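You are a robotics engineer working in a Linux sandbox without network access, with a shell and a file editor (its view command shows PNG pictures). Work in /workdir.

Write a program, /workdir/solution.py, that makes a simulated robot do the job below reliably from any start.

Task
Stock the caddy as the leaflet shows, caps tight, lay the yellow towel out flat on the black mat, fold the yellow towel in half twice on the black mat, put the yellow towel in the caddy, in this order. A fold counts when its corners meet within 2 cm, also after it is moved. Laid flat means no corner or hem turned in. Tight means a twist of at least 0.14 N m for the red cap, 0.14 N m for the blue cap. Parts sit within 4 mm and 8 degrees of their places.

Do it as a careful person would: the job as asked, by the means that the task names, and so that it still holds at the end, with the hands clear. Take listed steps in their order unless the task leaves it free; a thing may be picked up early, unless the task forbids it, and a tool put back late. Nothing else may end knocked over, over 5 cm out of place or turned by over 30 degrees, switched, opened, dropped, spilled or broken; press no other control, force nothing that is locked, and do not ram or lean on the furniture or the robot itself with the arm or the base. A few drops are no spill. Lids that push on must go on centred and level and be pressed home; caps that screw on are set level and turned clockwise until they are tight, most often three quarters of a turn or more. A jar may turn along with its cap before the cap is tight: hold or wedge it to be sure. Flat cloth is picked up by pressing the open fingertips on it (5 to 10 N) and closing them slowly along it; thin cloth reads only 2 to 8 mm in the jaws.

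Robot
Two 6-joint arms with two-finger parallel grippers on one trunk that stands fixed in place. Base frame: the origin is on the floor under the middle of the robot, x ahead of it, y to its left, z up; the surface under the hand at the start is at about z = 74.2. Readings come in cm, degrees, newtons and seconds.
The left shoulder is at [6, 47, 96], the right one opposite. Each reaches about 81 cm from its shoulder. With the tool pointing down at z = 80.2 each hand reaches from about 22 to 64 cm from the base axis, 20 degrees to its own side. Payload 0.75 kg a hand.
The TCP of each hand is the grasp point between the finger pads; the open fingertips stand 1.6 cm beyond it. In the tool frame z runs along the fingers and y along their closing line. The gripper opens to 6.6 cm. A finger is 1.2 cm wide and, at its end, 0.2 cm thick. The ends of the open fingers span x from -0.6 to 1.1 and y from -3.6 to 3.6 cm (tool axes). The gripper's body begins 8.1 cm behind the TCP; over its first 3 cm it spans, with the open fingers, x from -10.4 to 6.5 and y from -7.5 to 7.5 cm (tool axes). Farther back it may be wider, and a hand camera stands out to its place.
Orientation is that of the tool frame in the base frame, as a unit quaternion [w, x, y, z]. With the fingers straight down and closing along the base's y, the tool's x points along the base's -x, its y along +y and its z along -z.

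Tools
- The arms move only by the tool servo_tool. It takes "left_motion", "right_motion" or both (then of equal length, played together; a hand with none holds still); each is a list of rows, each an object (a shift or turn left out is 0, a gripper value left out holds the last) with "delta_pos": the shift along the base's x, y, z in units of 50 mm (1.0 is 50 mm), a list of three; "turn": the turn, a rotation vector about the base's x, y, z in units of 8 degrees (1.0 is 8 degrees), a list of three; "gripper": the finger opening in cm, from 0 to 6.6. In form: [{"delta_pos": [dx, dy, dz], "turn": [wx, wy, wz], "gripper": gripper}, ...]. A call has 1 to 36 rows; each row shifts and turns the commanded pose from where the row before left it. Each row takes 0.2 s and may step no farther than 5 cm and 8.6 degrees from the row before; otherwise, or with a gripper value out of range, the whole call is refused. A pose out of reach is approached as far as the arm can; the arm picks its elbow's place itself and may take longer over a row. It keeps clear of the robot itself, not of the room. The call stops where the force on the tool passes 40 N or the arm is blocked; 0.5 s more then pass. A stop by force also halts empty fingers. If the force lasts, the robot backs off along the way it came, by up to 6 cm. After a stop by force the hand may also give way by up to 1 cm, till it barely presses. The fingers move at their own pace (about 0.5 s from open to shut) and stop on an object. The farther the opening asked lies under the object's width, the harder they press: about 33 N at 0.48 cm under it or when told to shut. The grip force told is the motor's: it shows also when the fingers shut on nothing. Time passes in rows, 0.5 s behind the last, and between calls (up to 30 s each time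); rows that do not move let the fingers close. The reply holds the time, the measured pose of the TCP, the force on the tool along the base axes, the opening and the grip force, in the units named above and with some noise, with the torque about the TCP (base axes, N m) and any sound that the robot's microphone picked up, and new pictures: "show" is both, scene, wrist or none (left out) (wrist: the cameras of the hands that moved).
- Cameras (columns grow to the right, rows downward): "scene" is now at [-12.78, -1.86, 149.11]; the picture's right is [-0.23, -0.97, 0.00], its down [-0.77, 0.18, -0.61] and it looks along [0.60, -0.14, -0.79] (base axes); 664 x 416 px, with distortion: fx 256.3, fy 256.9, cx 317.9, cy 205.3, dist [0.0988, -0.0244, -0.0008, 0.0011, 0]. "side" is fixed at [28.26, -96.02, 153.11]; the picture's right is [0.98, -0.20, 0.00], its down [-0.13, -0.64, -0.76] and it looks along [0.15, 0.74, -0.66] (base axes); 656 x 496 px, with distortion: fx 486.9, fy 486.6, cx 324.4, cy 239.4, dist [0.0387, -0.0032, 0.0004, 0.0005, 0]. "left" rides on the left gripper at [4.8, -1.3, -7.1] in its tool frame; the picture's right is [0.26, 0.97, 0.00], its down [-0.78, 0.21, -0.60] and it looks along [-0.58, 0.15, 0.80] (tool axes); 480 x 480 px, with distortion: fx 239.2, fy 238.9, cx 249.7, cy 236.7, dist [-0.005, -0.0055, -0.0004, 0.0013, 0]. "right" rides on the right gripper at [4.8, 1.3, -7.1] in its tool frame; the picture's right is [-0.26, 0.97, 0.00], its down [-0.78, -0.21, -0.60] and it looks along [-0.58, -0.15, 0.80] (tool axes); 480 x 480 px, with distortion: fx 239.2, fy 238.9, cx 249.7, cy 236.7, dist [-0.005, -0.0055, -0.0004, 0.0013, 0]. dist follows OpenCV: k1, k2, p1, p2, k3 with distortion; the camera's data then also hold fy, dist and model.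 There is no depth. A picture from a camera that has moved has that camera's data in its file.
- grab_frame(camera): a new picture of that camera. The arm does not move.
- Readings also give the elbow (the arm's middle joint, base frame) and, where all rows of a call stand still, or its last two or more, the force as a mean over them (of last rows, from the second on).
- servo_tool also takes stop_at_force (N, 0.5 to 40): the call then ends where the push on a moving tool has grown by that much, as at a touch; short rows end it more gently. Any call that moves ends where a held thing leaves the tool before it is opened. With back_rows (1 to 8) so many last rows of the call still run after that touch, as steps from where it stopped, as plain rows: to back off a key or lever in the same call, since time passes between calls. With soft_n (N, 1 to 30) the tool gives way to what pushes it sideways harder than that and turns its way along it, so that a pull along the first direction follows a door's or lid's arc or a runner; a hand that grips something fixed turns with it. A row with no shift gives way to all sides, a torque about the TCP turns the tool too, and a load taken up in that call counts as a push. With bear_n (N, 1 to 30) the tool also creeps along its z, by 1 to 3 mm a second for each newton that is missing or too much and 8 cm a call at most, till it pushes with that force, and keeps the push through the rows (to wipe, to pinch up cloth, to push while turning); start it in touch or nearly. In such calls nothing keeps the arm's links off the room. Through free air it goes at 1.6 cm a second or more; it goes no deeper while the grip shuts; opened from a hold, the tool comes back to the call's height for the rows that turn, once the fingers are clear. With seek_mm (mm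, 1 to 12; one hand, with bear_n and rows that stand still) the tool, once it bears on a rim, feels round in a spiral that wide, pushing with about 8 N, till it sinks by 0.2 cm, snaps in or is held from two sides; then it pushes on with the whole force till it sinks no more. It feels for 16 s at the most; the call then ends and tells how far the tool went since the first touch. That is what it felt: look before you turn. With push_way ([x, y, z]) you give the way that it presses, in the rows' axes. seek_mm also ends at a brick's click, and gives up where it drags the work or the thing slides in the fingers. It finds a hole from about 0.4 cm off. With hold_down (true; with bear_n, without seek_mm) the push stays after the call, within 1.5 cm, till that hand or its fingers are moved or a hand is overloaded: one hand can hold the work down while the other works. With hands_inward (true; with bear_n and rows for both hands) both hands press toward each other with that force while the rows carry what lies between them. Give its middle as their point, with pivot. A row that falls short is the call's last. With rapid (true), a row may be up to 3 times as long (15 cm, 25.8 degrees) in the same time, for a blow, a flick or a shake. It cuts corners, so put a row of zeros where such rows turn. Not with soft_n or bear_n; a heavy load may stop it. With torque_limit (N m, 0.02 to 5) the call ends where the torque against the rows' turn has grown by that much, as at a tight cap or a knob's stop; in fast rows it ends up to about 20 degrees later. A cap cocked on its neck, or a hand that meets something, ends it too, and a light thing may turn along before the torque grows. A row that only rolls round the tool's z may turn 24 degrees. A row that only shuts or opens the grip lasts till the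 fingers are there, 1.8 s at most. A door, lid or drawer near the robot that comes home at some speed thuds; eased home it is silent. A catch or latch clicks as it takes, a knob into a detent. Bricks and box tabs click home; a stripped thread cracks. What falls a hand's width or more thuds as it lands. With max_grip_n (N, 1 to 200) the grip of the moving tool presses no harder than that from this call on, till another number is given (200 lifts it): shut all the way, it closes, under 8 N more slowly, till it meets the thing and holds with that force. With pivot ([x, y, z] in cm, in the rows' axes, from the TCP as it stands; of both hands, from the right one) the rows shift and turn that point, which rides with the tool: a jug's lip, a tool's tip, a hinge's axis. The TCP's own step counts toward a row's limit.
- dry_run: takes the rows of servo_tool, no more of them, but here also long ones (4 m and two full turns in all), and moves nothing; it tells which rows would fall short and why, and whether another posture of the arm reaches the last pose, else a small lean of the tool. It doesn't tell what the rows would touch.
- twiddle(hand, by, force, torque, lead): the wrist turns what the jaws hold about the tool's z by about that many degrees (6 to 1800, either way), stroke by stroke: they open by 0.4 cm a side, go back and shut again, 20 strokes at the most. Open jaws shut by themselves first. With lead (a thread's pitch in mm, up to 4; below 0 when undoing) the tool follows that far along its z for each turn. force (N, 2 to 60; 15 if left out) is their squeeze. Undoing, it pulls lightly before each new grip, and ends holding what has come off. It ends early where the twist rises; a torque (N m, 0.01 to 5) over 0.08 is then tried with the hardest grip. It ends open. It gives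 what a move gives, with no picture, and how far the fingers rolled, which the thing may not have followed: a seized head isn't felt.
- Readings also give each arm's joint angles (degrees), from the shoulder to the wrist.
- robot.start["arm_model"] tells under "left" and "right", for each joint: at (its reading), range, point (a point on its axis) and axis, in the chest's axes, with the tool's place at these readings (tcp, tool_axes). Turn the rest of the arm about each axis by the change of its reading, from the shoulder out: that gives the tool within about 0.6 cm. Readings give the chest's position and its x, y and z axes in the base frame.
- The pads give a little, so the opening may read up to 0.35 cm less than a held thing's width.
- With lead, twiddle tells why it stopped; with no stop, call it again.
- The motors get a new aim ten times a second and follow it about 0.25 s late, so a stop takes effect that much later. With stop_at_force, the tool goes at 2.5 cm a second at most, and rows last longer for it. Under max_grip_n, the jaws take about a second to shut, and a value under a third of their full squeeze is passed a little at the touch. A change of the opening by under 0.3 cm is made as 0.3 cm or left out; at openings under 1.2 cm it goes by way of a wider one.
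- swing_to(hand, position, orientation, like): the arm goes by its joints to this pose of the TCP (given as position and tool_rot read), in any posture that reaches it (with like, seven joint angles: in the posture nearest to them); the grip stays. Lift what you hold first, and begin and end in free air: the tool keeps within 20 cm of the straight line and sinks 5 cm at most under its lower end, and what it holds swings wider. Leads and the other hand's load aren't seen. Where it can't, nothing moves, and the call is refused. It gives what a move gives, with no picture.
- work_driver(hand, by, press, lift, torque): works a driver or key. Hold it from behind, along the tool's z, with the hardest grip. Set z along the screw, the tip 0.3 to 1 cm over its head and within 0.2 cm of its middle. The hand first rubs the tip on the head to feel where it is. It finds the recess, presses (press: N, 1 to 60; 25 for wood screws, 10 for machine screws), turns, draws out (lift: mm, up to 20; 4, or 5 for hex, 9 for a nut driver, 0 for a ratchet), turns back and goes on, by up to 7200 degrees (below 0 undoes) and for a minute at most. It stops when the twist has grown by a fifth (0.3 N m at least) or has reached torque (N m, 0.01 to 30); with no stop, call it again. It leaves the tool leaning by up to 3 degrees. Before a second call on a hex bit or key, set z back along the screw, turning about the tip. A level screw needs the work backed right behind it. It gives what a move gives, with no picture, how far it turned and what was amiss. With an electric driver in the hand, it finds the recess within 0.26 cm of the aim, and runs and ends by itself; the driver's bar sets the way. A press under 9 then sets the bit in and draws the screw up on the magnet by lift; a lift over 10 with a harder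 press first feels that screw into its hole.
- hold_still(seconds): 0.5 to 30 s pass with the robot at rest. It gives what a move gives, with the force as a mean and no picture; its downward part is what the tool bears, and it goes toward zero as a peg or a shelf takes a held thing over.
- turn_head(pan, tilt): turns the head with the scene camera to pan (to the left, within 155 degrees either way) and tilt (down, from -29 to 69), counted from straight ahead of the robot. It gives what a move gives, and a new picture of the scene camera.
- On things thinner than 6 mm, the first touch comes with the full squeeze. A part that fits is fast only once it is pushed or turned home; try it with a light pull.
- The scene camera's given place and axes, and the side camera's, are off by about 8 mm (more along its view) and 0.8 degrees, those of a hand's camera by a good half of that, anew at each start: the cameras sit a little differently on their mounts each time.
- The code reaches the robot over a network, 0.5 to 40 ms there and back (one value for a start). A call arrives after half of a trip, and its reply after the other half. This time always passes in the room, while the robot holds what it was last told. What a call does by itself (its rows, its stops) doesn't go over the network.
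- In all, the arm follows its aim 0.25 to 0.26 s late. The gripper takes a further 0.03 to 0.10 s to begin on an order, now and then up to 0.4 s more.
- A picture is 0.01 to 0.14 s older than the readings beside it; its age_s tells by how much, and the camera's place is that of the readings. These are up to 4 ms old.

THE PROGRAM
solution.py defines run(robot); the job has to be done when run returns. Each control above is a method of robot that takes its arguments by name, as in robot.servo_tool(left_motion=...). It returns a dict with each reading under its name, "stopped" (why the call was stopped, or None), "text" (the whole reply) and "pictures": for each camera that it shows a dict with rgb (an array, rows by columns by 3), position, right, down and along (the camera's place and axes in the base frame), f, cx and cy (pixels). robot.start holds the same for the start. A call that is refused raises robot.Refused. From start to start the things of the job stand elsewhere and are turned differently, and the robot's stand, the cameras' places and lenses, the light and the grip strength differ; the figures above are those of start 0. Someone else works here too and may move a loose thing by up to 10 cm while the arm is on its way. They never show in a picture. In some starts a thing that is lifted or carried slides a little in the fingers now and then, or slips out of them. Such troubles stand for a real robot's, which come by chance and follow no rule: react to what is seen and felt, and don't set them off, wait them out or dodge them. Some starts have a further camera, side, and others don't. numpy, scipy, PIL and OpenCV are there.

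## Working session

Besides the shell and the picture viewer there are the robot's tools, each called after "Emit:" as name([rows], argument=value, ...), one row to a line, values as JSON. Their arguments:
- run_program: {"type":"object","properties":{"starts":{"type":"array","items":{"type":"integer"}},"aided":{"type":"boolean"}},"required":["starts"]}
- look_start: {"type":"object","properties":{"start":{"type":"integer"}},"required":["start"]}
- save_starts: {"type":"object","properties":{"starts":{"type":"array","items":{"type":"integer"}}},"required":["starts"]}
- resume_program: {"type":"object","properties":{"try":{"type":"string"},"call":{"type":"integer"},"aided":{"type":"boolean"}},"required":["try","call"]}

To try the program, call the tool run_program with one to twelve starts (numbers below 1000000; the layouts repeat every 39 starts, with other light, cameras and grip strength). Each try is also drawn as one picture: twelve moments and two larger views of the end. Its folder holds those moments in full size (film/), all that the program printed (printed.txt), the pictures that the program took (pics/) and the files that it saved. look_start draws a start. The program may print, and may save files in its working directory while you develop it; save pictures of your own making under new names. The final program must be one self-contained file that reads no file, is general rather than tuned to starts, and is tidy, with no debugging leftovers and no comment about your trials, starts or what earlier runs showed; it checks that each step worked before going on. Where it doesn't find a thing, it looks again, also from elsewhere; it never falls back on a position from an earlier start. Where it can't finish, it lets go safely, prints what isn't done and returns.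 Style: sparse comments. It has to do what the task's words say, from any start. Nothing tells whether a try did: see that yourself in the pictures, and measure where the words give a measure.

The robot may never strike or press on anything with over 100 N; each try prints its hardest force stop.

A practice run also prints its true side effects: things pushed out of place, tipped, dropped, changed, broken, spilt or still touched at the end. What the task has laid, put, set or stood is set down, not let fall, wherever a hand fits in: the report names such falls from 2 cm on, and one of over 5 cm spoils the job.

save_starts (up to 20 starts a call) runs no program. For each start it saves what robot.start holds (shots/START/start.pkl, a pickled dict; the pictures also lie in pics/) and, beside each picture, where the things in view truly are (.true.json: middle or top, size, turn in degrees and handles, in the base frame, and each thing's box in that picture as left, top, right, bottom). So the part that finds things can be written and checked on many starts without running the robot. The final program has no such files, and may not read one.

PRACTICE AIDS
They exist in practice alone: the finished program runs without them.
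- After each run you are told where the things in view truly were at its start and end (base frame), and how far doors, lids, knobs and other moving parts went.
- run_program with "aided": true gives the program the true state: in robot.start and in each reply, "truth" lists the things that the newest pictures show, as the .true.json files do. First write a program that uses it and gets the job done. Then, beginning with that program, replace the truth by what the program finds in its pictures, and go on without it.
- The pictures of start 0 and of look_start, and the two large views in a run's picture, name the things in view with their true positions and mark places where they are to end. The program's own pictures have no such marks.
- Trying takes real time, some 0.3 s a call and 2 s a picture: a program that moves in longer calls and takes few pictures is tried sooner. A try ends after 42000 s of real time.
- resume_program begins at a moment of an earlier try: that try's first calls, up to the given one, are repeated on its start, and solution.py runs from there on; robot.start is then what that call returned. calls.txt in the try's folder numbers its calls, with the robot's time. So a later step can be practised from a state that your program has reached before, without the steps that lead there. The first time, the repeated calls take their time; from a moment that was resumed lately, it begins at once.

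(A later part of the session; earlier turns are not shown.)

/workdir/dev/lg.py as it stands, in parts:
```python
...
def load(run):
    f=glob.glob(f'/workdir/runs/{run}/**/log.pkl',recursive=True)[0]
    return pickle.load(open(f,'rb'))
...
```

```bash
cd /workdir; cat src/30_rig.py src/40_parts.py src/90_main.py
```

```text
# ---------------------------------------------------------------- the robot

def camera_pose(picture):
    axes = np.column_stack([picture["right"], picture["down"], picture["along"]])
    return Pose(vec(*picture["position"]), Rotation.from_matrix(axes).as_matrix())


class Arm:
    """`read` and `aim` are poses as the motors count them; all others are true poses."""

    def __init__(self, name, side):
        self.name, self.side, self.shoulder = name, side, vec(6, 47 * side, 96)
        self.offsets, self.drift = np.zeros(6), np.zeros(6)
        self.mount = self.cast = self.read = self.aim = self.width = None
        self.parked = Pose(vec(22, 54 * side, 106), tool(15 * side))

    def joints(self, pose):
        wrist = pose.p - HAND * pose.R[:, 2] - self.shoulder
        d = min(norm(wrist), UPPER_ARM + FOREARM - 1e-6)
        inner = math.degrees(math.acos((UPPER_ARM ** 2 + d * d - FOREARM ** 2) / (2 * UPPER_ARM * d)))
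        bend = math.degrees(math.acos((d * d - UPPER_ARM ** 2 - FOREARM ** 2) / (2 * UPPER_ARM * FOREARM)))
        upper = math.degrees(math.atan2(math.hypot(*wrist[:2]), wrist[2])) - inner
        hand = (rot(0, 0, bearing(wrist)) @ rot(0, upper + bend, 0)).T @ pose.R
        roll, pitch = bearing(hand[:, 2]), math.degrees(math.acos(np.clip(hand[2, 2], -1, 1)))
        if abs(roll) > 90:
            roll, pitch = wrap(roll + 180), -pitch
        twist = bearing(((rot(0, 0, roll) @ rot(0, pitch, 0)).T @ hand)[:, 0])
        return vec(bearing(wrist), upper - UPPER_ARM_BEND, bend + UPPER_ARM_BEND, roll, pitch, twist)

    def forward(self, q):
        upper, fore = (rot(0, 0, q[0]) @ rot(0, angle, 0) for angle in (q[1] + UPPER_ARM_BEND, q[1] + q[2]))
        R = fore @ rot(0, 0, q[3]) @ rot(0, q[4], 0) @ rot(0, 0, q[5])
        return Pose(self.shoulder + UPPER_ARM * upper[:, 2] + FOREARM * fore[:, 2] + HAND * R[:, 2], R)

    @property
    def pose(self):
        return self.forward(self.joints(self.read) + self.offsets)

    def reaches(self, pose):
        q = self.joints(pose)
        return -95 < q[1] < 66 and 32 < q[2] < 165 and 12 < q[4] < 120 and abs(q[5]) < 165

    def outward(self, point):
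        return bearing(point - self.shoulder)

    def facing(self, point, lean=0.0, turn=0.0):
        """The pose at `point` with the least lean, from `lean` on, that is in reach."""
        for angle in np.arange(lean, 90, 2.0):
            pose = Pose(point, tool(self.outward(point), angle) @ rot(0, 0, -turn))
            if self.reaches(pose):
                return pose
        raise Failure(f"the {self.name} hand can't reach that far")


class Rig:
    def __init__(self, robot):
        self.robot = robot
        self.arms = self.left, self.right = Arm("left", 1), Arm("right", -1)
        self.scene_error, self.scene_cast = np.zeros(6), None
        self.note(robot.start)
        for arm in self.arms:
            arm.aim = arm.read

    def note(self, reply):
        for arm in self.arms:
            w, x, y, z = reply[arm.name + "_tool_rot"]
            arm.read = Pose(vec(*reply[arm.name + "_position"]), Rotation.from_quat([x, y, z, w]).as_matrix())
            arm.width = reply[arm.name + "_grip_width"]
        return reply

    def play(self, rows, **options):
        count = len(next(iter(rows.values())))
        for first in range(0, count, 36):
            motions = {arm.name + "_motion": rows[arm][first:first + 36] for arm in rows}
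            reply = self.note(self.robot.servo_tool(**motions, **options))
            LOG[-1]["aim"] = {arm.name: tuple(arm.aim) for arm in self.arms}  #dbg
            if reply["stopped"]:
                break
        for arm in rows:
            if reply["stopped"]:
                arm.aim = arm.read
            elif "bear_n" in options:
                arm.aim = Pose(at_height(arm.aim.p, arm.read.p[2]), arm.aim.R)
        return reply

    def command(self, paths, step=4.5, grip=None, **options):
        """Takes the arms, in step with each other, through poses as the motors count them."""
        rows = {arm: [] for arm in paths}
        for goals in zip(*paths.values()):
            legs = [(goal.p - arm.aim.p, rotvec(goal.R @ arm.aim.R.T)) for arm, goal in zip(paths, goals)]
            sweep = 24.0 if options.get("rapid") else 8.4
            count = max(max(1, math.ceil(norm(shift) / step), math.ceil(norm(turn) / sweep)) for shift, turn in legs)
            for arm, goal, (shift, turn) in zip(paths, goals, legs):
                row = {"delta_pos": (shift / count / 5).tolist(), "turn": (turn / count / 8).tolist()}
                if grip is not None:
                    row["gripper"] = grip
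                rows[arm] += [row] * count
                way = arm.joints(goal) - arm.joints(arm.aim)
                arm.aim, arm.drift = goal, np.clip(arm.drift + way / (JOINT_SLACK + 0.01), -1, 1)
        reply = self.play(rows, **options)
        if reply["stopped"] and not {"bear_n", "torque_limit", "stop_at_force"} & set(options):
            raise Failure(reply["stopped"])
        return reply

    def move(self, paths, **options):
        return self.command({arm: [arm.forward(arm.joints(pose) - arm.offsets) for pose in path]
                             for arm, path in paths.items()}, **options)

    def steer(self, goals, **options):
        """Moves each joint by what is left of its way, and by its slack where it turns round."""
        aims = {}
        for arm, goal in goals.items():
            way = arm.joints(goal) - arm.offsets - arm.joints(arm.read)
            slack = JOINT_SLACK * (np.sign(way) - arm.drift) * 0.6 * (abs(way) > 0.15)
            aims[arm] = [arm.forward(arm.joints(arm.aim) + way + slack)]
        return self.command(aims, **options)

    def descend(self, goals, *rises):
        for rise in rises:
            if rise == rises[-1] or any(arm.pose.p[2] > goal.p[2] + rise + 0.2 for arm, goal in goals.items()):
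                self.steer({arm: goal.raised(rise) for arm, goal in goals.items()}, step=2.0)

    def settle(self, goals, tolerance, tries=3):
        for _ in range(tries):
            if max(norm(goal.p - arm.pose.p) for arm, goal in goals.items()) > tolerance:
                self.steer(goals)

    def travel(self, arm, goal, height, **options):
        """Up, across at no less than `height`, and down."""
        low = [pose.p[2] < height for pose in (arm.pose, goal)]
        path = [pose.raised(max(height - pose.p[2], 0)) for pose in (arm.pose, goal)]
        path = [pose if arm.reaches(pose) else arm.facing(pose.p) for pose in path]
        self.move({arm: path[0 if low[0] else 1:] + ([goal] if low[1] else []) + [goal]}, **options)
        arm.aim = arm.aim.nudged(0.5 * arm.aim.to(arm.read))

    def jaws(self, arms, *widths, **options):
        return self.play({arm: [{"gripper": float(width)} for width in widths] for arm in arms}, **options)

    def press(self, arm, force, rows, **options):
        return self.play({arm: [{"delta_pos": [0, 0, 0]}] * rows}, bear_n=force, push_way=DOWN, **options)

    def park(self, *arms):
        for arm in arms:
            if norm(arm.pose.p - arm.parked.p) > 4:
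                self.travel(arm, arm.parked, 98)

    def picture(self, camera):
        return self.robot.grab_frame(camera=camera)["pictures"][camera]

    def look(self, arm, hide_fingers=True):
        view = View(self.picture(arm.name), arm.pose.carry(arm.mount), arm.cast)
        if hide_fingers:
            view.hide_fingers(arm.pose, arm.width)
        return view

    def overview(self):
        picture = self.picture("scene")
        return View(picture, camera_pose(picture).nudged(self.scene_error), self.scene_cast)

    def calibrate(self):
        """Finds the mat, and from its edges how far the joints and the cameras are off."""
        self.move({arm: [arm.pose.raised(8), arm.parked] for arm in self.arms}, grip=WIDE_OPEN)
        for pan, tilt in ((-25, 40), (15, 40), (-6, 48))[::-1]:
            picture = self.note(self.robot.turn_head(pan=pan, tilt=tilt))["pictures"]["scene"]
            self.scene_cast = colour_cast(picture["rgb"])
            scene = View(picture, camera_pose(picture), self.scene_cast)
            mat = spot_mat(scene)
            if mat:
                break
        else:
            raise Failure("the black mat is not in sight")
        shots = [shot for arm in self.arms for shot in self.shots_of_mat(arm, mat)]

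        def model(x):
            placed = upright(mat.p + vec(x[0], x[1], 0), x[2])
            edges = mat_edges(scene, placed, scene.pose.nudged(x[3:9]))
            for arm, q, view in shots:
                offsets = x[9:15] if arm is self.left else x[15:21]
                edges += mat_edges(view, placed, arm.forward(q + offsets).carry(arm.mount))
            return edges

        spread = [2, 2, 1.5] + [0.9] * 6 + [0.7, 1, 1, 1.5, 1.5, 4] * 2
        x, quality = fit_edges(model, spread, (40, 30, 20, 12, 7, 4, 3))
        note("cal", x, quality, mat.p + vec(x[0], x[1], 0) - truth("black mat", "top"))  #dbg
        self.scene_error, self.left.offsets, self.right.offsets = x[3:9], x[9:15], x[15:21]
        return upright(mat.p + vec(x[0], x[1], 0), x[2])

    def shots_of_mat(self, arm, mat):
        taken = []
        for swing, turn, z in ((-8, 20, 101), (10, -20, 95), (0, 0, 90)):
            way = heading(arm.outward(mat.p) + swing * arm.side)
            point = at_height(arm.shoulder + way * min(span(mat.p, arm.shoulder) - 8, 50), z)
            self.travel(arm, arm.facing(point, -8, turn * arm.side), 96)
            taken.append((arm.read, self.picture(arm.name)))
        self.park(arm)
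        read, picture = taken[0]
        rgb = np.mean([shot["rgb"] for _, shot in taken], 0).astype(np.uint8)
        arm.cast = colour_cast(np.vstack([shot["rgb"] for _, shot in taken]))
        arm.mount = fit_mount(View({**picture, "rgb": rgb}, read.relative(camera_pose(picture)), arm.cast), arm.width)
        note("mount", arm.name, arm.mount.p)  #dbg
        shots = []
        for read, picture in taken:
            view = View(picture, read.carry(arm.mount), arm.cast)
            view.hide_fingers(read, arm.width)
            shots.append((arm, arm.joints(read), view))
        return shots


# ---------------------------------------------------------------- bottles and caps

GRIP = {"bottle": vec(0.15, 0, 0), "cap": vec(0.0, 0, 0)}
GRIP_HEIGHT = {"bottle": 6.0, "cap": 1.9}
CARRY_HEIGHT = 93.0
TIGHT = 0.25


class Stocker:
    def __init__(self, rig, mat):
        self.rig, self.mat = rig, mat
        self.parts = [Part(colour, kind) for kind in ("bottle", "cap") for colour in COLOURS]
        self.wells, self.mouths, self.cloth = None, {}, np.zeros((0, 2))

    def survey(self):
        self.rig.park(*self.rig.arms)
        view = self.rig.overview()
        self.wells = self.wells or spot_wells(view)
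        for part in self.parts:
            if not part.done:
                part.place = part.spot(view)
                note("survey", part.name, part.place - foot_of(part), part.score)  #dbg
        self.cloth = WORKTOP.xy[WORKTOP.lay(view, view.share["yellow"], TABLE + 1) > 0.5]

    def clearance(self, point, part):
        gaps = [span(point, other.place) - other.radius for other in self.parts
                if other is not part and other.place is not None]
        return min(gaps + [np.linalg.norm(self.cloth - point[:2], axis=1).min(initial=20) + 1])

    def grasp_axes(self, arm, part):
        options = []
        for turn in range(-90, 91, 15):
            pose = arm.facing(part.place + GRIP_HEIGHT[part.kind] * UP, 0, turn)
            room = min(self.clearance(pose.at(vec(0, y, 0)), part) for y in (-4.5, 4.5))
            options.append((abs(turn) * (0.01 + abs(pose.R[2, 1])) - min(room, 2.5), pose.R))
        return min(options, key=lambda option: option[0])[1]

    def find_in_hand(self, arm, part, held):
        """The part's pose in the tool frame, and the picture, with the hand and the part hidden."""
        if abs(arm.width + 0.15 - 2 * part.radius) > 0.55:
            raise Failure(f"the {part.name} is not in the fingers")
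        view, spread = self.rig.look(arm, hide_fingers=False), (0.4, 0.15, 0.4, 1, 4)
        guess = arm.pose.carry(held)
        foot, quality = fit_part(view, part, guess, spread, 0.15)
        q0 = quality  #dbg
        if quality < 0.8:
            pivot = GRIP_HEIGHT[part.kind] * UP
            for drop, tilt in ((0, 0), (0.6, 0), (1.2, 0), (0.3, 12), (0.3, -12)):
                slid = guess.carry(placing(pivot, pivot - drop * UP, rot(0, tilt, 0)))
                other, better = fit_part(view, part, slid, spread, 0.5)
                if better > quality + 0.1:
                    foot, quality = other, better
        note("hand", arm.name, part.name, arm.width, arm.pose.relative(foot).p, rotvec(foot.R.T @ upright(foot.p, bearing(foot.R[:, 0])).R)[:2], q0, quality, "err", foot.p - foot_of(part))  #dbg
        view.hide_fingers(arm.pose, arm.width)
        view.hide(foot.at(np.vstack([circle(part.radius, z) for z in (0, min(part.height, SHOULDER_HEIGHT))])), 3)
        return arm.pose.relative(foot), view

    def pick(self, arm, part):
        rig = self.rig
        for _ in range(4):
            R, expected = self.grasp_axes(arm, part), part.place
            above = placing(vec(-2.5, 0, 0), expected + (part.height + 6) * UP, R)
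            rig.travel(arm, above if arm.reaches(above) else arm.facing(above.p), CARRY_HEIGHT, grip=WIDE_OPEN)
            view = rig.look(arm)
            part.place = part.spot(view, Chart(expected - 13, expected + 13, 0.25))
            if part.place is None:
                raise Failure(f"the {part.name} is not where it was")
            foot, quality = fit_part(view, part, upright(part.place))
            note("above", arm.name, part.name, "coarse", part.place - foot.p, part.score, "err", foot.p - foot_of(part), quality)  #dbg
            if span(foot.p, expected) > 2.5:
                continue
            rig.descend({arm: placing(GRIP[part.kind], foot.p, R)}, part.height + 2.8)
            foot, quality = fit_part(rig.look(arm), part, upright(foot.p, bearing(R[:, 0])), reach=0.5)
            note("hover", foot.p - foot_of(part), quality)  #dbg
            if quality > 0.55:
                break
        else:
            raise Failure(f"the {part.name} won't stay put")
        grasp = placing(GRIP[part.kind], foot.p + GRIP_HEIGHT[part.kind] * UP, R)
        rig.descend({arm: grasp}, 1.0, 0.0)
        note("grasp", arm.pose.to(grasp))  #dbg
        rig.settle({arm: grasp}, 0.2)
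        rig.jaws([arm], 0, max_grip_n=25)
        held = arm.pose.relative(foot)
        held = Pose(held.p * vec(1, 0, 1), held.R)
        rig.move({arm: [grasp.raised(3)]}, step=1.5)
        return self.find_in_hand(arm, part, held)[0]

    def holding(self, arm, held, foot, yaw):
        """The hand's pose that stands the held part upright with its foot at `foot`."""
        R = Rotation.align_vectors([UP], [arm.pose.R @ held.R[:, 2]])[0].as_matrix() @ arm.pose.R
        return placing(held.p, foot, rot(0, 0, yaw - bearing(R[:, 1]) + 90) @ R)

    def let_go(self, arm, part, rise):
        self.rig.jaws([arm], 2 * part.radius + 0.6, WIDE_OPEN)
        self.rig.move({arm: [arm.pose.raised(rise)]}, step=2.5)

    def relay(self, part):
        """The left hand brings a part to where the right hand reaches it."""
        rig, arm = self.rig, self.rig.left
        held = self.pick(arm, part)
        spots = [vec(x, y, TABLE) for x in range(27, 40) for y in range(-12, 7)]

        def cost(spot):
            margins = vec(*MAT_SIZE) / 2 - abs(self.mat.local(spot)[:2])
            return (max(span(spot, one.shoulder) for one in rig.arms) + 5 * max(7.5 - self.clearance(spot, part), 0)
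                    + 50 * (abs(margins[1]) < 3.2 or margins[0] < 4.5))

        spot = min(spots, key=cost)
        if abs(self.mat.local(spot)[1]) < MAT_SIZE[1] / 2:
            spot = at_height(spot, MAT_TOP)
        rig.travel(arm, self.holding(arm, held, spot + 3 * UP, arm.outward(spot)), CARRY_HEIGHT)
        held = self.find_in_hand(arm, part, held)[0]
        rig.descend({arm: self.holding(arm, held, spot, arm.outward(spot))}, 1.0, -0.1)
        part.place = at_height(arm.pose.carry(held).p, TABLE)
        note("put", arm.pose.carry(held).p - spot)  #dbg
        self.let_go(arm, part, part.height)
        rig.park(arm)

    def fetch(self, part):
        arm = self.rig.right
        if not arm.reaches(Pose(part.place + 9 * UP, tool(arm.outward(part.place)))):
            self.relay(part)
        return self.pick(arm, part)

    def seat_bottle(self, part, held):
        rig, arm, well = self.rig, self.rig.right, self.wells[part.colour]
        yaw = arm.outward(well)
        rig.travel(arm, self.holding(arm, held, well + 6 * UP, yaw), CARRY_HEIGHT)
        held, view = self.find_in_hand(arm, part, held)
        well, quality = fit_well(view, part.colour, well, (20, 12, 7, 4, 2.5))
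        note("well", well - well_of(part), quality)  #dbg
        rig.descend({arm: self.holding(arm, held, well, yaw)}, 3.8, 2.2)
        held, view = self.find_in_hand(arm, part, held)
        well, quality = fit_well(view, part.colour, well, (6, 4, 2.5))
        note("well", well - well_of(part), quality, "off", arm.pose.carry(held).p - well, "true", foot_of(part) - well_of(part))  #dbg
        self.ring_z = well[2]  #dbg
        goal = {arm: self.holding(arm, held, well, yaw)}
        for rise in (1.1, 0.3, -0.6):
            rig.descend(goal, rise)
            note("down", rise, arm.pose.carry(held).p - well, rotvec(goal[arm].R @ arm.pose.R.T), LOG[-1]["reply"]["right_ft_force"])  #dbg
        for seek in (4, 7):
            if well[2] - arm.pose.carry(held).p[2] < 0.35:
                reply = rig.press(arm, 8, 12, seek_mm=seek)
                note("seek", seek, arm.pose.carry(held).p - well, reply["stopped"])  #dbg
        rig.move({arm: [self.holding(arm, held, at_height(arm.pose.carry(held).p, CADDY_FLOOR - 0.3), yaw)]}, step=0.8) if 0 else None  #dbg
        rig.command({arm: [arm.aim.raised(CADDY_FLOOR - 0.3 - arm.pose.carry(held).p[2])]}, step=0.8)
        note("home", arm.pose.carry(held).p - well, LOG[-1]["reply"]["right_ft_force"])  #dbg
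        foot = arm.pose.carry(held).p
        self.let_go(arm, part, 7)
        foot, quality = fit_part(rig.look(arm), part, upright(foot))
        note("seated", foot.p - well, quality, "true", foot_of(part) - well_of(part), truth(part.colour + " sample bottle", "tilt"))  #dbg
        self.mouths[part.colour] = foot.at(BOTTLE_HEIGHT * UP)
        part.place, part.done = well, True

    def screw_cap(self, part, held):
        rig, arm, mouth = self.rig, self.rig.right, self.mouths[part.colour]
        bottle, yaw = Part(part.colour, "bottle"), arm.outward(mouth)
        rig.travel(arm, self.holding(arm, held, mouth + 8 * UP + 2.2 * heading(yaw), yaw), CARRY_HEIGHT)
        held, view = self.find_in_hand(arm, part, held)
        foot, quality = fit_part(view, bottle, upright(mouth - BOTTLE_HEIGHT * UP))
        note("mouth", foot.at(BOTTLE_HEIGHT * UP) - mouth, quality)  #dbg
        mouth = foot.at(BOTTLE_HEIGHT * UP)
        goal = {arm: self.holding(arm, held, mouth, yaw)}
        for rise in (2.6, 1.4, 0.4, -0.6):
            rig.descend(goal, rise)
            note("down", rise, arm.pose.carry(held).p - mouth, rotvec(goal[arm].R @ arm.pose.R.T), LOG[-1]["reply"]["right_ft_force"])  #dbg
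        rig.press(arm, 6, 4)
        held, view = self.find_in_hand(arm, part, held)
        note("on", arm.pose.carry(held).p - mouth, "true", foot_of(part) - foot_of(bottle), yaws(part))  #dbg
        experiment(self, arm, part, held, mouth, bottle)  #dbg
        self.let_go(arm, part, 7)
        rig.look(arm)
        part.place, part.done = mouth, True

    def recover(self):
        for arm in self.rig.arms:
            self.rig.jaws([arm], WIDE_OPEN)
        self.survey()

    def stock(self):
        self.survey()
        for part in self.parts:
            for _ in range(3):
                try:
                    held = self.fetch(part)
                    (self.screw_cap if part.kind == "cap" else self.seat_bottle)(part, held)
                    break
                except Failure as failure:
                    note("FAIL", failure)  #dbg
                    self.recover()
            self.rig.park(self.rig.right)


def run(robot):
    rig = Rig(robot)
    mat = rig.calibrate()
    Stocker(rig, mat).stock()
```

```bash
cd /workdir; cat dev/m_cap.py dev/foot.py dev/lib.py dev/build.sh dev/ed.py dev/tm.py; ls runs
```

```text
def experiment(self, arm, part, held, mouth, bottle):
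    rig = self.rig
    state = {'held': held, 'sum': 0, 'rel': None}
    def roll(angle, force, pace=8.4, **o):
        n = math.ceil(abs(angle) / pace)
        centre = arm.pose.carry(state['held']).p - arm.pose.p
        rows = [{"turn": [0, 0, 0]}] * 2 + [{"turn": [0, 0, -angle / n / 8]}] * n
        arm.aim = Pose(arm.aim.p + centre - rot(0, 0, -angle) @ centre, rot(0, 0, -angle) @ arm.aim.R)
        r = rig.play({arm: rows}, bear_n=force, push_way=DOWN, pivot=centre.tolist(), hold_down=True, **o)
        rig.picture(arm.name)
        rel = float(wrap(truth(part.colour + ' cap', 'yaw') - truth(part.colour + ' sample bottle', 'yaw')))
        if state['rel'] is not None: state['sum'] += (state['rel'] - rel + 30) % 360 - 30
        state['rel'] = rel
        note("roll", angle, force, "q6 %.0f" % arm.joints(arm.read)[5], "T", r["right_torque"][2], "F", *np.round(r["right_ft_force"]).astype(int), "p", arm.pose.p - mouth, "turned", int(state['sum']), "bot", int(truth(part.colour + ' sample bottle', 'yaw')), "tilt", int(truth(part.colour + ' cap', 'tilt')), "z %.1f" % (foot_of(part) - foot_of(bottle))[2], "STOP " + r["stopped"][31:50] if r["stopped"] else "")
        return r["stopped"] or r["right_torque"][2] > 0.3
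    def regrip():
        rig.jaws([arm], 6.0)
        back = 160 + arm.joints(arm.aim)[5]
        rig.command({arm: [Pose(arm.aim.p + 1.0 * UP, rot(0, 0, back * k) @ arm.aim.R) for k in (1 / 2, 1)]}, rapid=True)
        rig.jaws([arm], 6.0)
        yaw = bearing(arm.pose.R[:, 1]) - 90
        foot, q = fit_part(rig.look(arm, False), part, upright(mouth - 0.95 * UP, yaw), (0.3, 0.3, 0.3, 2, 2), 0.5)
        goal = Pose(foot.p + 1.6 * UP, tool(yaw))
        rig.descend({arm: goal}, 0.0); rig.settle({arm: goal}, 0.15)
        rig.jaws([arm], 0, max_grip_n=200)
        state['held'] = arm.pose.relative(foot)
        note("regrip", arm.width, "cap", foot.p - mouth, "over ring %.2f" % (foot.p[2] - self.ring_z), rotvec(foot.R @ rot(0, 0, -yaw))[:2], q, "held", state['held'].p)
    rig.jaws([arm], 0, max_grip_n=200)
    roll(1, 6); roll(150, 6)
    stop = False
    for k in range(3):
        regrip()
        while arm.joints(arm.read)[5] < 115 and not stop: stop = roll(50, 15, torque_limit=0.25)
        if stop: break
    regrip()
    for k in range(10):
        if roll(8, 20, pace=4) and LOG[-2]["reply"]["right_torque"][2] > 0.45: break
    regrip()
def run(robot):
    rig = Rig(robot)
    mat = rig.calibrate()
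    s = Stocker(rig, mat); s.parts = s.parts[int(abs(mat.p[1]) > 15)::2]; s.stock()


# ---- development harness
import pickle, traceback, time as _time
LOG, TRUTH, NOTES = [], {}, []
np.set_printoptions(suppress=True, precision=2, linewidth=200)
def _fmt(a):
    if isinstance(a, (float, np.floating)): return '%.2f' % a
    if isinstance(a, np.ndarray) and a.ndim == 1: return '[' + ' '.join('%.2f' % x for x in a) + ']'
    return str(a).replace('\n', ' ')
def note(*a):
    NOTES.append('%d %s' % (len(LOG) - 1, ' '.join(map(_fmt, a))))
    if ECHO: print(NOTES[-1])
ECHO = False
def truth(name, key):
    return np.array(TRUTH[name][key], float) if name in TRUTH and key in TRUTH[name] else np.full(3, np.nan)
def _tn(part): return part.colour + (' cap' if part.kind == 'cap' else ' sample bottle')
def foot_of(part): return truth(_tn(part), 'centre') - part.height / 2 * UP
def well_of(part): return at_height(truth('black mat', 'top') + vec(7.97, -36.5 + (5.79 if part.colour == 'red' else -5.79), 0), CADDY_TOP)
def yaws(part): return 'yaw cap %s bottle %s tilt %s' % (truth(part.colour + ' cap', 'yaw'), truth(part.colour + ' sample bottle', 'yaw'), truth(part.colour + ' cap', 'tilt'))
class _Tap:
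    def __init__(self, robot):
        self._r, self.Refused, self.start = robot, robot.Refused, robot.start
        self._keep('start', {}, robot.start)
    def _keep(self, name, args, reply):
        r = dict(reply); r['pictures'] = {c: {k: v for k, v in p.items() if k != 'rgb'} for c, p in reply.get('pictures', {}).items()}
        LOG.append({'call': name, 'args': args, 'reply': r, 'real': _time.time()})
        for t in reply.get('truth') or []: TRUTH[t['name']] = t
    def __getattr__(self, name):
        def call(**args):
            reply = getattr(self._r, name)(**args); self._keep(name, args, reply); return reply
        return call
_run = run
def run(robot):
    try:
        _run(_Tap(robot))
    except Exception:
        note('EXC', traceback.format_exc()); print(traceback.format_exc()[-330:])
    finally:
        if not ECHO:
            pickle.dump(LOG, open('log.pkl', 'wb')); open('notes.txt', 'w').write('\n'.join(NOTES) + '\n')
import sys, glob, pickle, json, os
sys.path.insert(0,'/workdir/dev')
from mont import mont
for _f in sorted(glob.glob('/workdir/src/[1-8]*.py')):
    exec(compile(open(_f).read(),_f,'exec'))
np.set_printoptions(suppress=True,precision=2,linewidth=200)
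def rawpose(p): return Pose(np.array(p['position'],float),Rotation.from_matrix(np.column_stack([p['right'],p['down'],p['along']])).as_matrix())
def rawview(p): return View(p,rawpose(p),colour_cast(p['rgb']))
def shot(s): return pickle.load(open(f'/workdir/shots/{s}/start.pkl','rb'))
def truths(s,c='scene'): return {t['name']:t for t in json.load(open(f'/workdir/shots/{s}/pics/000_{c}.true.json'))['things']}
def show(v): return np.ascontiguousarray(np.clip(v.rgb[...,::-1],0,255).astype(np.uint8))
def dots(im,px,col=(0,255,255),r=1):
    for a in np.asarray(px).reshape(-1,2):
        if abs(a).max()<5000: cv2.circle(im,(int(a[0]*16),int(a[1]*16)),r*12,col,-1,cv2.LINE_AA,4)
    return im
_run_=None
def run(robot): pass
exec(compile(open('/workdir/dev/foot.py').read(),'foot','exec'))
ECHO=True
class Replay:
    Refused=RuntimeError
    def __init__(self,name,quiet=True):
        global ECHO
        self.dir=f'/workdir/runs/{name}'; self.log=pickle.load(open(self.dir+'/log.pkl','rb')); self.n=0
        self.files={}
        for c in('left','right','scene','side'):
            ns=[n for n,e in enumerate(self.log) if c in e['reply']['pictures']]; fs=sorted(glob.glob(f'{self.dir}/pics/*_{c}.png'),key=lambda f:int(os.path.basename(f).split('_')[0]))
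            assert len(ns)==len(fs),(c,len(ns),len(fs))
            for n,f in zip(ns,fs): self.files[n,c]=f
        self.start=self.reply(0); TRUTH.clear(); LOG.append({})
        self.rig=Rig(self); ECHO=not quiet
        f=self.dir+'/cal.pkl'
        if os.path.exists(f):
            d=pickle.load(open(f,'rb')); self.mat=Pose(*d['mat']); self.rig.scene_error,self.rig.scene_cast=d['scene']
            for a in self.rig.arms: a.offsets,m,a.cast=d[a.name]; a.mount=Pose(*m)
        else:
            self.mat=self.rig.calibrate(); d={'mat':tuple(self.mat),'scene':(self.rig.scene_error,self.rig.scene_cast)}
            for a in self.rig.arms: d[a.name]=(a.offsets,tuple(a.mount),a.cast)
            pickle.dump(d,open(f,'wb'))
        ECHO=True
    def reply(self,n):
        r=dict(self.log[n]['reply']); r['pictures']={c:{**p,'rgb':np.ascontiguousarray(cv2.imread(self.files[n,c])[...,::-1])} for c,p in r['pictures'].items()}
        for t in r.get('truth') or []: TRUTH[t['name']]=t
        return r
    def __getattr__(self,name):
        def call(**k):
            self.n+=1; LOG.append({}); return self.reply(self.n)
        return call
    def seek(self,n):
        """state just before call n"""
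        k=n-1
        while 'left_position' not in self.log[k]['reply']: k-=1
        self.rig.note(self.log[k]['reply']); self.n=n-1
        for e in self.log[:n]:
            for t in e['reply'].get('truth') or []: TRUTH[t['name']]=t
    def view(self,n):
        self.seek(n); c=next(iter(self.log[n]['reply']['pictures']))
        return self.rig.overview() if c=='scene' else self.rig.look(getattr(self.rig,c))
    def grabs(self,cam=None): return [n for n,e in enumerate(self.log) if e['call']=='grab_frame' and cam in(None,e['args']['camera'])]
def draw(v,edges,col=(0,255,255),im=None):
    im=show(v) if im is None else im
    for e in edges: dots(im,e[2],col)
    return im
#!/bin/bash
# dev/build.sh [main file] -> dev build;  dev/build.sh final -> clean build
cd /workdir
if [ "$1" = final ]; then cat src/[1-9]*.py | grep -v '#dbg' > solution.py
else cat src/[1-8]*.py ${1:-src/90_main.py} dev/foot.py > solution.py; fi
python3 -c "import ast;ast.parse(open('solution.py').read())" && wc -l solution.py
def sub(f,a,b,new):
    s=open(f).read(); i=s.index(a); j=s.index(b,i) if b else len(s); open(f,'w').write(s[:i]+new+s[j:])
def rep(f,a,b):
    s=open(f).read(); assert a in s,a; open(f,'w').write(s.replace(a,b))
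B,V,G,P,C,M=['/workdir/src/'+n+'.py' for n in('10_base','20_vision','30_rig','40_parts','50_cloth','90_main')]
import pickle,sys
L=pickle.load(open(f'/workdir/runs/{sys.argv[1]}/log.pkl','rb'))
import collections
T=collections.defaultdict(lambda:[0,0,0]); c=0
for a,b in zip(L,L[1:]):
    k=b['call']+' '+','.join(sorted(k for k in b['args'] if 'motion' not in k and k not in('camera',)))
    n=b['reply'].get('clock',c); T[k][0]+=1; T[k][1]+=n-c; T[k][2]+=b['real']-a['real']; c=n
for k,v in T.items(): print(k,v[0],'sim %.0f real %.0f'%(v[1],v[2]))
003_start0
004_start0
004_start5
004_start7
005_start0
005_start1
005_start10
005_start11
005_start19
005_start21
005_start23
005_start32
005_start33
005_start4
005_start6
005_start7
006_start0
006_start10
006_start19
006_start33
007_start10
007_start33
008_start10
008_start5
008_start7
009_start1
009_start10
009_start2
009_start3
009_start4
009_start5
009_start7
```

```bash
cd /workdir; for s in 2 3 4; do echo == $s; grep -E "^ *[0-9.]* *(on|T|tw|st|stroke|seg|cap|end|FAIL)" runs/009_start$s/notes.txt | cut -c1-170 | head -60; done
```

```text
== 2
88 on [0.28 -0.10 -0.40] true [0.00 0.00 7.90] yaw cap 115.0 bottle -62.0 tilt 1.0
== 3
89 on [0.08 -0.09 -0.52] true [0.10 0.00 7.90] yaw cap 136.0 bottle -38.0 tilt 1.0
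== 4
91 on [0.16 0.09 -0.68] true [0.00 0.00 7.90] yaw cap 145.0 bottle -43.0 tilt 1.0
```

```bash
cd /workdir; for s in 2 3 4 1; do echo == $s; grep -E " (roll|regrip|FAIL|EXC)" runs/009_start$s/notes.txt | cut -c1-150 | head -60; done
```

```text
== 2
91 roll 1 6 q6 2 T 0.03 F -9 4 9 p [0.15 0.05 1.46] turned 0 bot -62 tilt 1 z 7.9 
93 roll 150 6 q6 154 T 0.05 F -14 5 8 p [0.30 0.29 1.27] turned 146 bot -66 tilt 1 z 7.8 
102 regrip 4.08 cap [0.01 0.26 -0.48] over ring 4.35 [-0.17 -1.70] 1.00 held [-0.11 0.04 1.85]
104 roll 50 15 q6 -110 T 0.03 F -16 5 16 p [0.35 -0.10 1.19] turned 193 bot -68 tilt 4 z 7.8 
106 roll 50 15 q6 -58 T 0.04 F -17 4 15 p [0.31 0.09 1.02] turned 244 bot -68 tilt 1 z 7.7 
108 roll 50 15 q6 -9 T 0.06 F -9 3 18 p [0.46 0.13 0.96] turned 294 bot -68 tilt 2 z 7.7 
110 roll 50 15 q6 39 T 0.09 F -10 3 18 p [0.53 -0.04 0.88] turned 345 bot -68 tilt 3 z 7.6 
112 roll 50 15 q6 87 T 0.13 F -5 2 21 p [0.49 -0.17 0.79] turned 395 bot -69 tilt 3 z 7.6 
114 roll 50 15 q6 136 T 0.19 F -6 2 18 p [0.41 -0.06 0.75] turned 443 bot -70 tilt 3 z 7.5 
120 regrip 4.08 cap [-0.11 0.28 -0.73] over ring 4.11 [-0.26 -1.07] 1.00 held [0.12 -0.08 1.58]
122 roll 50 15 q6 -107 T 0.05 F -9 3 16 p [0.14 0.26 0.73] turned 491 bot -77 tilt 1 z 7.5 
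124 roll 50 15 q6 -57 T 0.24 F -14 3 16 p [0.09 0.34 0.73] turned 507 bot -110 tilt 1 z 7.5 
126 roll 50 15 q6 -8 T 0.35 F -8 3 16 p [0.44 0.44 0.76] turned 506 bot -160 tilt 3 z 7.5 
133 regrip 4.08 cap [-0.01 0.23 -0.75] over ring 4.09 [-0.39 -0.48] 1.00 held [-0.04 -0.02 1.67]
135 roll 8 20 q6 -156 T 0.03 F -7 1 18 p [0.38 -0.09 0.90] turned 515 bot -152 tilt 5 z 7.4 
137 roll 8 20 q6 -148 T 0.13 F -14 3 22 p [0.44 -0.16 0.84] turned 523 bot -152 tilt 5 z 7.5 
139 roll 8 20 q6 -140 T 0.15 F -15 3 22 p [0.44 -0.16 0.82] turned 530 bot -153 tilt 5 z 7.5 
141 roll 8 20 q6 -131 T 0.20 F -15 4 22 p [0.41 -0.24 0.81] turned 534 bot -155 tilt 5 z 7.4 
143 roll 8 20 q6 -124 T 0.26 F -18 5 23 p [0.37 -0.29 0.81] turned 540 bot -156 tilt 5 z 7.4 
145 roll 8 20 q6 -115 T 0.39 F -13 4 23 p [0.37 -0.29 0.81] turned 546 bot -157 tilt 5 z 7.4 
147 roll 8 20 q6 -107 T 0.29 F -21 5 22 p [0.36 -0.33 0.79] turned 551 bot -158 tilt 4 z 7.5 
149 roll 8 20 q6 -98 T 0.33 F -20 5 21 p [0.27 -0.30 0.78] turned 554 bot -160 tilt 3 z 7.5 
151 roll 8 20 q6 -91 T 0.43 F -22 6 22 p [0.23 -0.19 0.72] turned 560 bot -161 tilt 2 z 7.4 
153 roll 8 20 q6 -82 T 0.41 F -22 6 22 p [0.15 -0.16 0.69] turned 565 bot -162 tilt 1 z 7.5 
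160 regrip 4.08 cap [-0.09 0.12 -0.85] over ring 3.99 [-0.42 -0.35] 1.00 held [0.03 0.07 1.53]
== 3
92 roll 1 6 q6 2 T 0.01 F -3 0 7 p [0.28 -0.04 1.45] turned 0 bot -38 tilt 1 z 7.9 
94 roll 150 6 q6 147 T 0.09 F 7 -4 12 p [0.16 -0.62 1.44] turned 137 bot -50 tilt 6 z 7.8 
101 regrip 4.08 cap [-0.25 0.33 -0.52] over ring 4.39 [-1.25 -0.15] 1.00 held [0.04 -0.04 1.61]
103 roll 50 15 q6 -103 T -0.03 F -10 3 15 p [0.14 0.23 0.86] turned 184 bot -45 tilt 1 z 7.8 
105 roll 50 15 q6 -54 T 0.06 F -9 3 14 p [0.32 0.09 0.73] turned 232 bot -46 tilt 1 z 7.8 
107 roll 50 15 q6 -9 T 0.09 F -9 2 15 p [0.29 -0.04 0.62] turned 279 bot -48 tilt 1 z 7.7 
109 roll 50 15 q6 30 T -0.03 F -11 4 0 p [0.15 -0.23 0.72] turned 313 bot -53 tilt 1 z 7.7 STOP the torque grew by 
115 regrip 4.08 cap [-0.16 0.30 -0.63] over ring 4.28 [-1.40 -0.60] 1.00 held [0.04 0.00 1.63]
117 roll 8 20 q6 -146 T -0.05 F -4 1 20 p [0.07 0.13 0.89] turned 321 bot -52 tilt 1 z 7.7 
119 roll 8 20 q6 -138 T -0.01 F -16 4 19 p [0.09 0.14 0.86] turned 329 bot -52 tilt 2 z 7.6 
121 roll 8 20 q6 -129 T 0.00 F -15 4 20 p [0.12 0.15 0.84] turned 337 bot -52 tilt 2 z 7.6 
123 roll 8 20 q6 -121 T 0.04 F -17 4 22 p [0.19 0.12 0.80] turned 344 bot -53 tilt 2 z 7.6 
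125 roll 8 20 q6 -112 T -0.03 F -16 4 23 p [0.23 0.14 0.78] turned 352 bot -53 tilt 2 z 7.6 
127 roll 8 20 q6 -103 T -0.04 F -16 4 21 p [0.23 0.17 0.76] turned 360 bot -53 tilt 2 z 7.6 
129 roll 8 20 q6 -95 T 0.01 F -14 4 22 p [0.27 0.15 0.73] turned 368 bot -53 tilt 2 z 7.6 
131 roll 8 20 q6 -87 T 0.01 F -15 4 21 p [0.31 0.17 0.75] turned 376 bot -53 tilt 2 z 7.6 
133 roll 8 20 q6 -80 T 0.07 F -16 4 22 p [0.34 0.17 0.73] turned 383 bot -53 tilt 2 z 7.6 
135 roll 8 20 q6 -72 T 0.07 F -16 4 22 p [0.38 0.13 0.71] turned 392 bot -53 tilt 2 z 7.6 
141 regrip 4.08 cap [-0.18 0.25 -0.72] over ring 4.19 [0.06 0.04] 0.98 held [0.01 0.02 1.72]
== 4
94 roll 1 6 q6 -1 T 0.05 F -3 0 8 p [0.05 0.15 1.03] turned 0 bot -43 tilt 1 z 7.9 
96 roll 150 6 q6 147 T 0.08 F -6 0 9 p [0.07 0.11 0.90] turned 147 bot -46 tilt 0 z 7.8 
102 regrip 4.08 cap [-0.12 0.20 -0.71] over ring 4.41 [-0.28 0.01] 1.00 held [-0.17 0.11 1.82]
104 roll 50 15 q6 -108 T 0.00 F -8 -2 16 p [0.33 -0.06 0.86] turned 192 bot -50 tilt 3 z 7.7 
106 roll 50 15 q6 -58 T 0.09 F -16 -3 16 p [0.09 0.04 0.67] turned 240 bot -52 tilt 1 z 7.7 
108 roll 50 15 q6 -8 T 0.04 F -14 -3 14 p [0.09 0.19 0.47] turned 290 bot -52 tilt 1 z 7.7 
110 roll 50 15 q6 40 T 0.11 F -5 -2 17 p [0.18 0.20 0.31] turned 339 bot -53 tilt 2 z 7.7 
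112 roll 50 15 q6 78 T -0.05 F -4 -2 2 p [0.11 0.13 0.34] turned 375 bot -56 tilt 2 z 7.7 STOP the torque grew by 
118 regrip 4.05 cap [-0.22 0.22 -0.94] over ring 4.18 [-0.02 -0.19] 1.00 held [-0.05 -0.12 1.55]
120 roll 8 20 q6 -152 T 0.02 F -4 0 17 p [0.07 0.12 0.38] turned 380 bot -58 tilt 1 z 7.6 
122 roll 8 20 q6 -144 T 0.22 F -15 -2 21 p [0.09 0.13 0.31] turned 385 bot -60 tilt 1 z 7.6 
124 roll 8 20 q6 -135 T 0.12 F -12 -3 22 p [0.09 0.12 0.31] turned 392 bot -60 tilt 1 z 7.6 
126 roll 8 20 q6 -127 T 0.14 F -14 -3 20 p [0.09 0.12 0.31] turned 399 bot -61 tilt 0 z 7.6 
128 roll 8 20 q6 -119 T 0.18 F -12 -3 23 p [0.09 0.11 0.30] turned 406 bot -61 tilt 0 z 7.6 
130 roll 8 20 q6 -112 T 0.45 F -16 -4 19 p [0.08 0.12 0.30] turned 412 bot -62 tilt 0 z 7.6 
132 roll 8 20 q6 -104 T 0.35 F -14 -3 23 p [0.09 0.08 0.30] turned 419 bot -63 tilt 0 z 7.6 
134 roll 8 20 q6 -95 T 0.24 F -15 -4 23 p [0.08 0.06 0.30] turned 428 bot -63 tilt 0 z 7.6 
136 roll 8 20 q6 -87 T 0.31 F -14 -3 23 p [0.07 0.06 0.29] turned 434 bot -64 tilt 0 z 7.6 
138 roll 8 20 q6 -84 T 0.03 F 0 0 3 p [0.06 0.05 0.34] turned 437 bot -65 tilt 0 z 7.6 STOP the force on the to
146 regrip 4.08 cap [-0.14 0.16 -0.96] over ring 4.16 [-0.03 -0.06] 1.00 held [0.00 -0.01 1.57]
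== 1
91 roll 1 6 q6 1 T 0.06 F -4 0 9 p [-0.15 0.06 1.29] turned 0 bot 150 tilt 1 z 7.9 
93 roll 150 6 q6 149 T 0.09 F -8 -1 7 p [-0.01 -0.07 1.16] turned 146 bot 146 tilt 1 z 7.8 
101 regrip 4.11 cap [-0.22 0.09 -0.73] over ring 4.36 [-0.74 0.31] 0.98 held [-0.14 0.10 1.87]
103 roll 50 15 q6 -108 T 0.09 F -13 -4 16 p [0.27 -0.00 0.94] turned 193 bot 144 tilt 3 z 7.7 
105 roll 50 15 q6 -58 T 0.08 F -15 -2 16 p [0.17 0.10 0.82] turned 242 bot 143 tilt 2 z 7.8 
107 roll 50 15 q6 -9 T 0.06 F -10 -1 15 p [0.23 0.16 0.72] turned 292 bot 143 tilt 2 z 7.7 
109 roll 50 15 q6 40 T 0.03 F -4 -1 19 p [0.29 0.04 0.58] turned 341 bot 142 tilt 3 z 7.6 
111 roll 50 15 q6 88 T 0.29 F -4 -2 16 p [0.16 -0.01 0.41] turned 385 bot 139 tilt 2 z 7.6 
113 roll 50 15 q6 136 T 0.42 F -4 -3 18 p [-0.03 0.01 0.39] turned 402 bot 108 tilt 1 z 7.6 
122 regrip 4.07 cap [-0.24 0.22 -0.95] over ring 4.14 [-0.46 0.42] 0.97 held [0.31 0.06 1.64]
124 roll 8 20 q6 -150 T 0.11 F -10 -3 22 p [-0.13 0.16 0.45] turned 407 bot 108 tilt 1 z 7.5 
126 roll 8 20 q6 -143 T 0.28 F -9 -2 20 p [-0.13 0.13 0.44] turned 412 bot 106 tilt 1 z 7.6 
128 roll 8 20 q6 -137 T 0.45 F -7 -4 23 p [-0.11 0.13 0.44] turned 417 bot 105 tilt 2 z 7.5 
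130 roll 8 20 q6 -128 T 0.48 F -10 -4 21 p [-0.10 0.12 0.45] turned 416 bot 96 tilt 2 z 7.5 
139 regrip 4.07 cap [-0.25 0.18 -0.94] over ring 4.14 [-0.27 -0.21] 0.95 held [0.16 -0.13 1.54]
```

```bash
cd /workdir; cat dev/exp3.py dev/cl0.py dev/mont.py; ls runs/005_start0/pics | tr '\n' ' '; which gcc cc clang tcc; python3 - <<'E'
import json
for s in range(0,12):
    t={t['name']:t for t in json.load(open(f'/workdir/shots/{s}/pics/000_scene.true.json'))['things']}
    print(s,t['yellow towel'] if s<2 else t['yellow towel'].get('size'))
E
```

```text
def run(robot):
    g=Rig(robot)
    try:
        m=np.array(g.truth('black mat')['top']); tw=np.array(g.truth('yellow towel')['centre'])
        C=corners(g); B=[np.array(g.truth(n+' sample bottle')['centre']) for n in('red','blue')]
        cand=[c for c in C if np.linalg.norm((c-tw)[:2])>9 and np.linalg.norm((c-SHOULDER[L])[:2])<68]
        c=max(cand,key=lambda c:min(np.linalg.norm((c-b)[:2]) for b in B))
        d=unit((tw-c)*vec(1,1,0)); tip=c+d*2; tip[2]=74.1
        g.go({R:PARK[R],L:(vec(tw[0]-10,tw[1],98),down(L,vec(tw[0]-10,tw[1],98)))},show='wrist',tag='heap')
        g.take(robot.turn_head(pan=0,tilt=45),'head')
        p,Rr=tipped(L,tip,bearing(d)+90)
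        g.go({L:(p+vec(0,0,14),Rr)})
        pinch(g,{L:(p,Rr)})
        g.go({L:(p+vec(0,0,10),Rr)},show='wrist',tag='lift')
        a=vec(tw[0]-6,tw[1],121); b=vec(44,-4,121)
        g.go({L:[(a,down(L,a,35)),(b,down(L,b,35))]},tag='hang')
        g.go({R:(vec(30,-26,92),tool(55,40))},show='both',tag='hang'); report(g,'hang')
        g.grab('side','hang')
        g.go({R:PARK[R]})
        b1=vec(46,-12,116); e=vec(40,24,77.5)
        for bb in B:
            e[1]=min(e[1],bb[1]-6) if bb[1]>18 else e[1]
        if min(bb[1] for bb in B)<20: b1=vec(m[0]+14,6,116); e=vec(m[0]-14,-2,77.5)
        mid=b1*0.75+e*0.25; mid[2]=b1[2]*.6+e[2]*.4
        g.go({L:[(b1,down(L,b1,35)),(mid,down(L,mid,20)),(e,down(L,e))]},step=4,tag='lay')
        g.jaws(L,[3])
        g.go({L:[(e+vec(0,0,14),down(L,e+vec(0,0,14))),PARK[L]]},show='scene',tag='laid')
        topview(g,corners(g).mean(0),'laid')
    finally:
        g.save()
L,R='left','right'
PARK={L:(vec(25,42,104),tool(-15,0)),R:(vec(25,-42,104),tool(15,0))}
TIP=vec(0.3,0,1.6)
def tipped(h,tip,close,lean=0):
    # tool pose with the fingertips at tip, closing along heading 'close'
    out=bearing(tip-SHOULDER[h]); yaw=out+wrap(close-90-out,180)
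    for l in np.arange(lean,43,3):
        for dy in (0,10,20,30,45,60,90):
            y=yaw+np.clip(out-yaw,-dy,dy)
            if dy>0 and l<24: continue
            Rr=tool(y,l)
            if reachable(h,tip-Rr@TIP,Rr) and reachable(h,tip-Rr@TIP+vec(0,0,4),Rr): return tip-Rr@TIP,Rr
    raise RuntimeError('unreachable %s'%tip)
def corners(g): return np.array(g.truth('yellow towel')['own_corners'])
def report(g,tag):
    t=g.truth('yellow towel'); print('##',tag,t['own_corners'],t['lies_open'],t['top_z'],g.last['clock'])
def pinch(g,goals,width=4.0,force=6):
    g.go({h:(p+vec(0,0,6),Rr) for h,(p,Rr) in goals.items()},grip=width,tag='over')
    g.go({h:(p+vec(0,0,1.2),Rr) for h,(p,Rr) in goals.items()},step=2.5,tag='near')
    for h,(p,Rr) in goals.items():
        e=p+vec(0,0,1.0)-g.p[h]
        g.go({h:(g.aim[h][0]+e,Rr)},show='wrist',tag='near')
        g.jaws(h,[width]*5,bear_n=force,push_way=[0,0,-1])
        g.jaws(h,[width-1,width-2,1.2,0,0],bear_n=force,push_way=[0,0,-1])
def topview(g,c,tag,h=R):
    s=1 if h==L else -1
    for yaw,lean in((bearing(c-SHOULDER[h]),-10),(bearing(c-SHOULDER[h]),0),(bearing(c-SHOULDER[h]),10)):
      for back in (0,4,8,12,16):
        p=vec(c[0],c[1],99)-heading(yaw)*(back+2)
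        if reachable(h,p,tool(yaw,lean)):
            g.go({h:(p,tool(yaw,lean))},grip=6.6,show='both',tag=tag); report(g,tag); return
import sys, cv2, numpy as np
def mont(files, out, cols=3, w=None, labels=None):
    ims=[cv2.imread(f) if isinstance(f,str) else f for f in files]
    if w is None: w=ims[0].shape[1]
    h=max(int(i.shape[0]*w/i.shape[1]) for i in ims)
    rows=(len(ims)+cols-1)//cols
    M=np.zeros((rows*h,cols*w,3),np.uint8)
    for k,i in enumerate(ims):
        j=cv2.resize(i,(w,int(i.shape[0]*w/i.shape[1])),interpolation=cv2.INTER_AREA if w<i.shape[1] else cv2.INTER_CUBIC)
        lab=labels[k] if labels else (files[k][-28:] if isinstance(files[k],str) else str(k))
        cv2.putText(j,lab,(3,14),0,0.45,(0,0,0),3);cv2.putText(j,lab,(3,14),0,0.45,(255,255,255),1)
        M[(k//cols)*h:(k//cols)*h+j.shape[0],(k%cols)*w:(k%cols+1)*w]=j
    cv2.imwrite(out,M)
if __name__=='__main__':
    mont(sys.argv[4:],sys.argv[1],int(sys.argv[2]),int(sys.argv[3]))
000_left.json 000_left.png 000_right.json 000_right.png 000_scene.json 000_scene.png 000_side.json 000_side.png 001_left.json 001_left.png 001_right.json 001_right.png 002_scene.json 002_scene.png 007_left.json 007_left.png 011_left.json 011_left.png 014_right.json 014_right.png 014_scene.json 014_scene.png 015_side.json 015_side.png 020_scene.json 020_scene.png 021_right.json 021_right.png 021_scene.json 021_scene.png 0 {'name': 'yellow towel', 'centre': [53.1, 29.8, 76.1], 'corners': [[47.2, 19.0, 74.1], [60.9, 27.5, 74.7], [55.8, 44.0, 74.1], [52.6, 42.9, 75.6]], 'top_z': 80.7, 'own_corners': [[47.7, 30.5, 74.1], [47.2, 19.0, 74.1], [52.9, 20.0, 75.8], [55.8, 44.0, 74.1]], 'lies_open': 0.2, 'box': [147, 190, 222, 222]}
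1 {'name': 'yellow towel', 'centre': [54.9, 31.3, 76.2], 'corners': [[53.6, 20.4, 74.1], [62.3, 24.5, 75.2], [57.2, 45.8, 74.6], [49.2, 35.4, 75.2]], 'top_z': 80.5, 'own_corners': [[48.4, 29.7, 74.1], [53.6, 20.4, 74.1], [58.3, 21.4, 74.1], [57.2, 45.8, 74.6]], 'lies_open': 0.23, 'box': [170, 116, 242, 151]}
2 None
3 None
4 None
5 None
6 None
7 None
8 None
9 None
10 None
11 Nonewhich: no gcc in (/usr/local/sbin:/usr/local/bin:/usr/sbin:/usr/bin:/sbin:/bin)
which: no cc in (/usr/local/sbin:/usr/local/bin:/usr/sbin:/usr/bin:/sbin:/bin)
which: no clang in (/usr/local/sbin:/usr/local/bin:/usr/sbin:/usr/bin:/sbin:/bin)
which: no tcc in (/usr/local/sbin:/usr/local/bin:/usr/sbin:/usr/bin:/sbin:/bin)
```

```bash
cd /workdir; python3 dev/mont.py v/a.png 4 400 $(for s in 0 1 10 11 19 21 23 32 33 4 6 7; do ls runs/005_start$s/pics/*_left.png | sed -n 2p; done); python3 dev/mont.py v/b.png 4 400 $(for s in 0 1 10 11 19 21 23 32 33 4 6 7; do ls runs/005_start$s/pics/*_right.png | tail -1; done)
```

```text
(no output)
```

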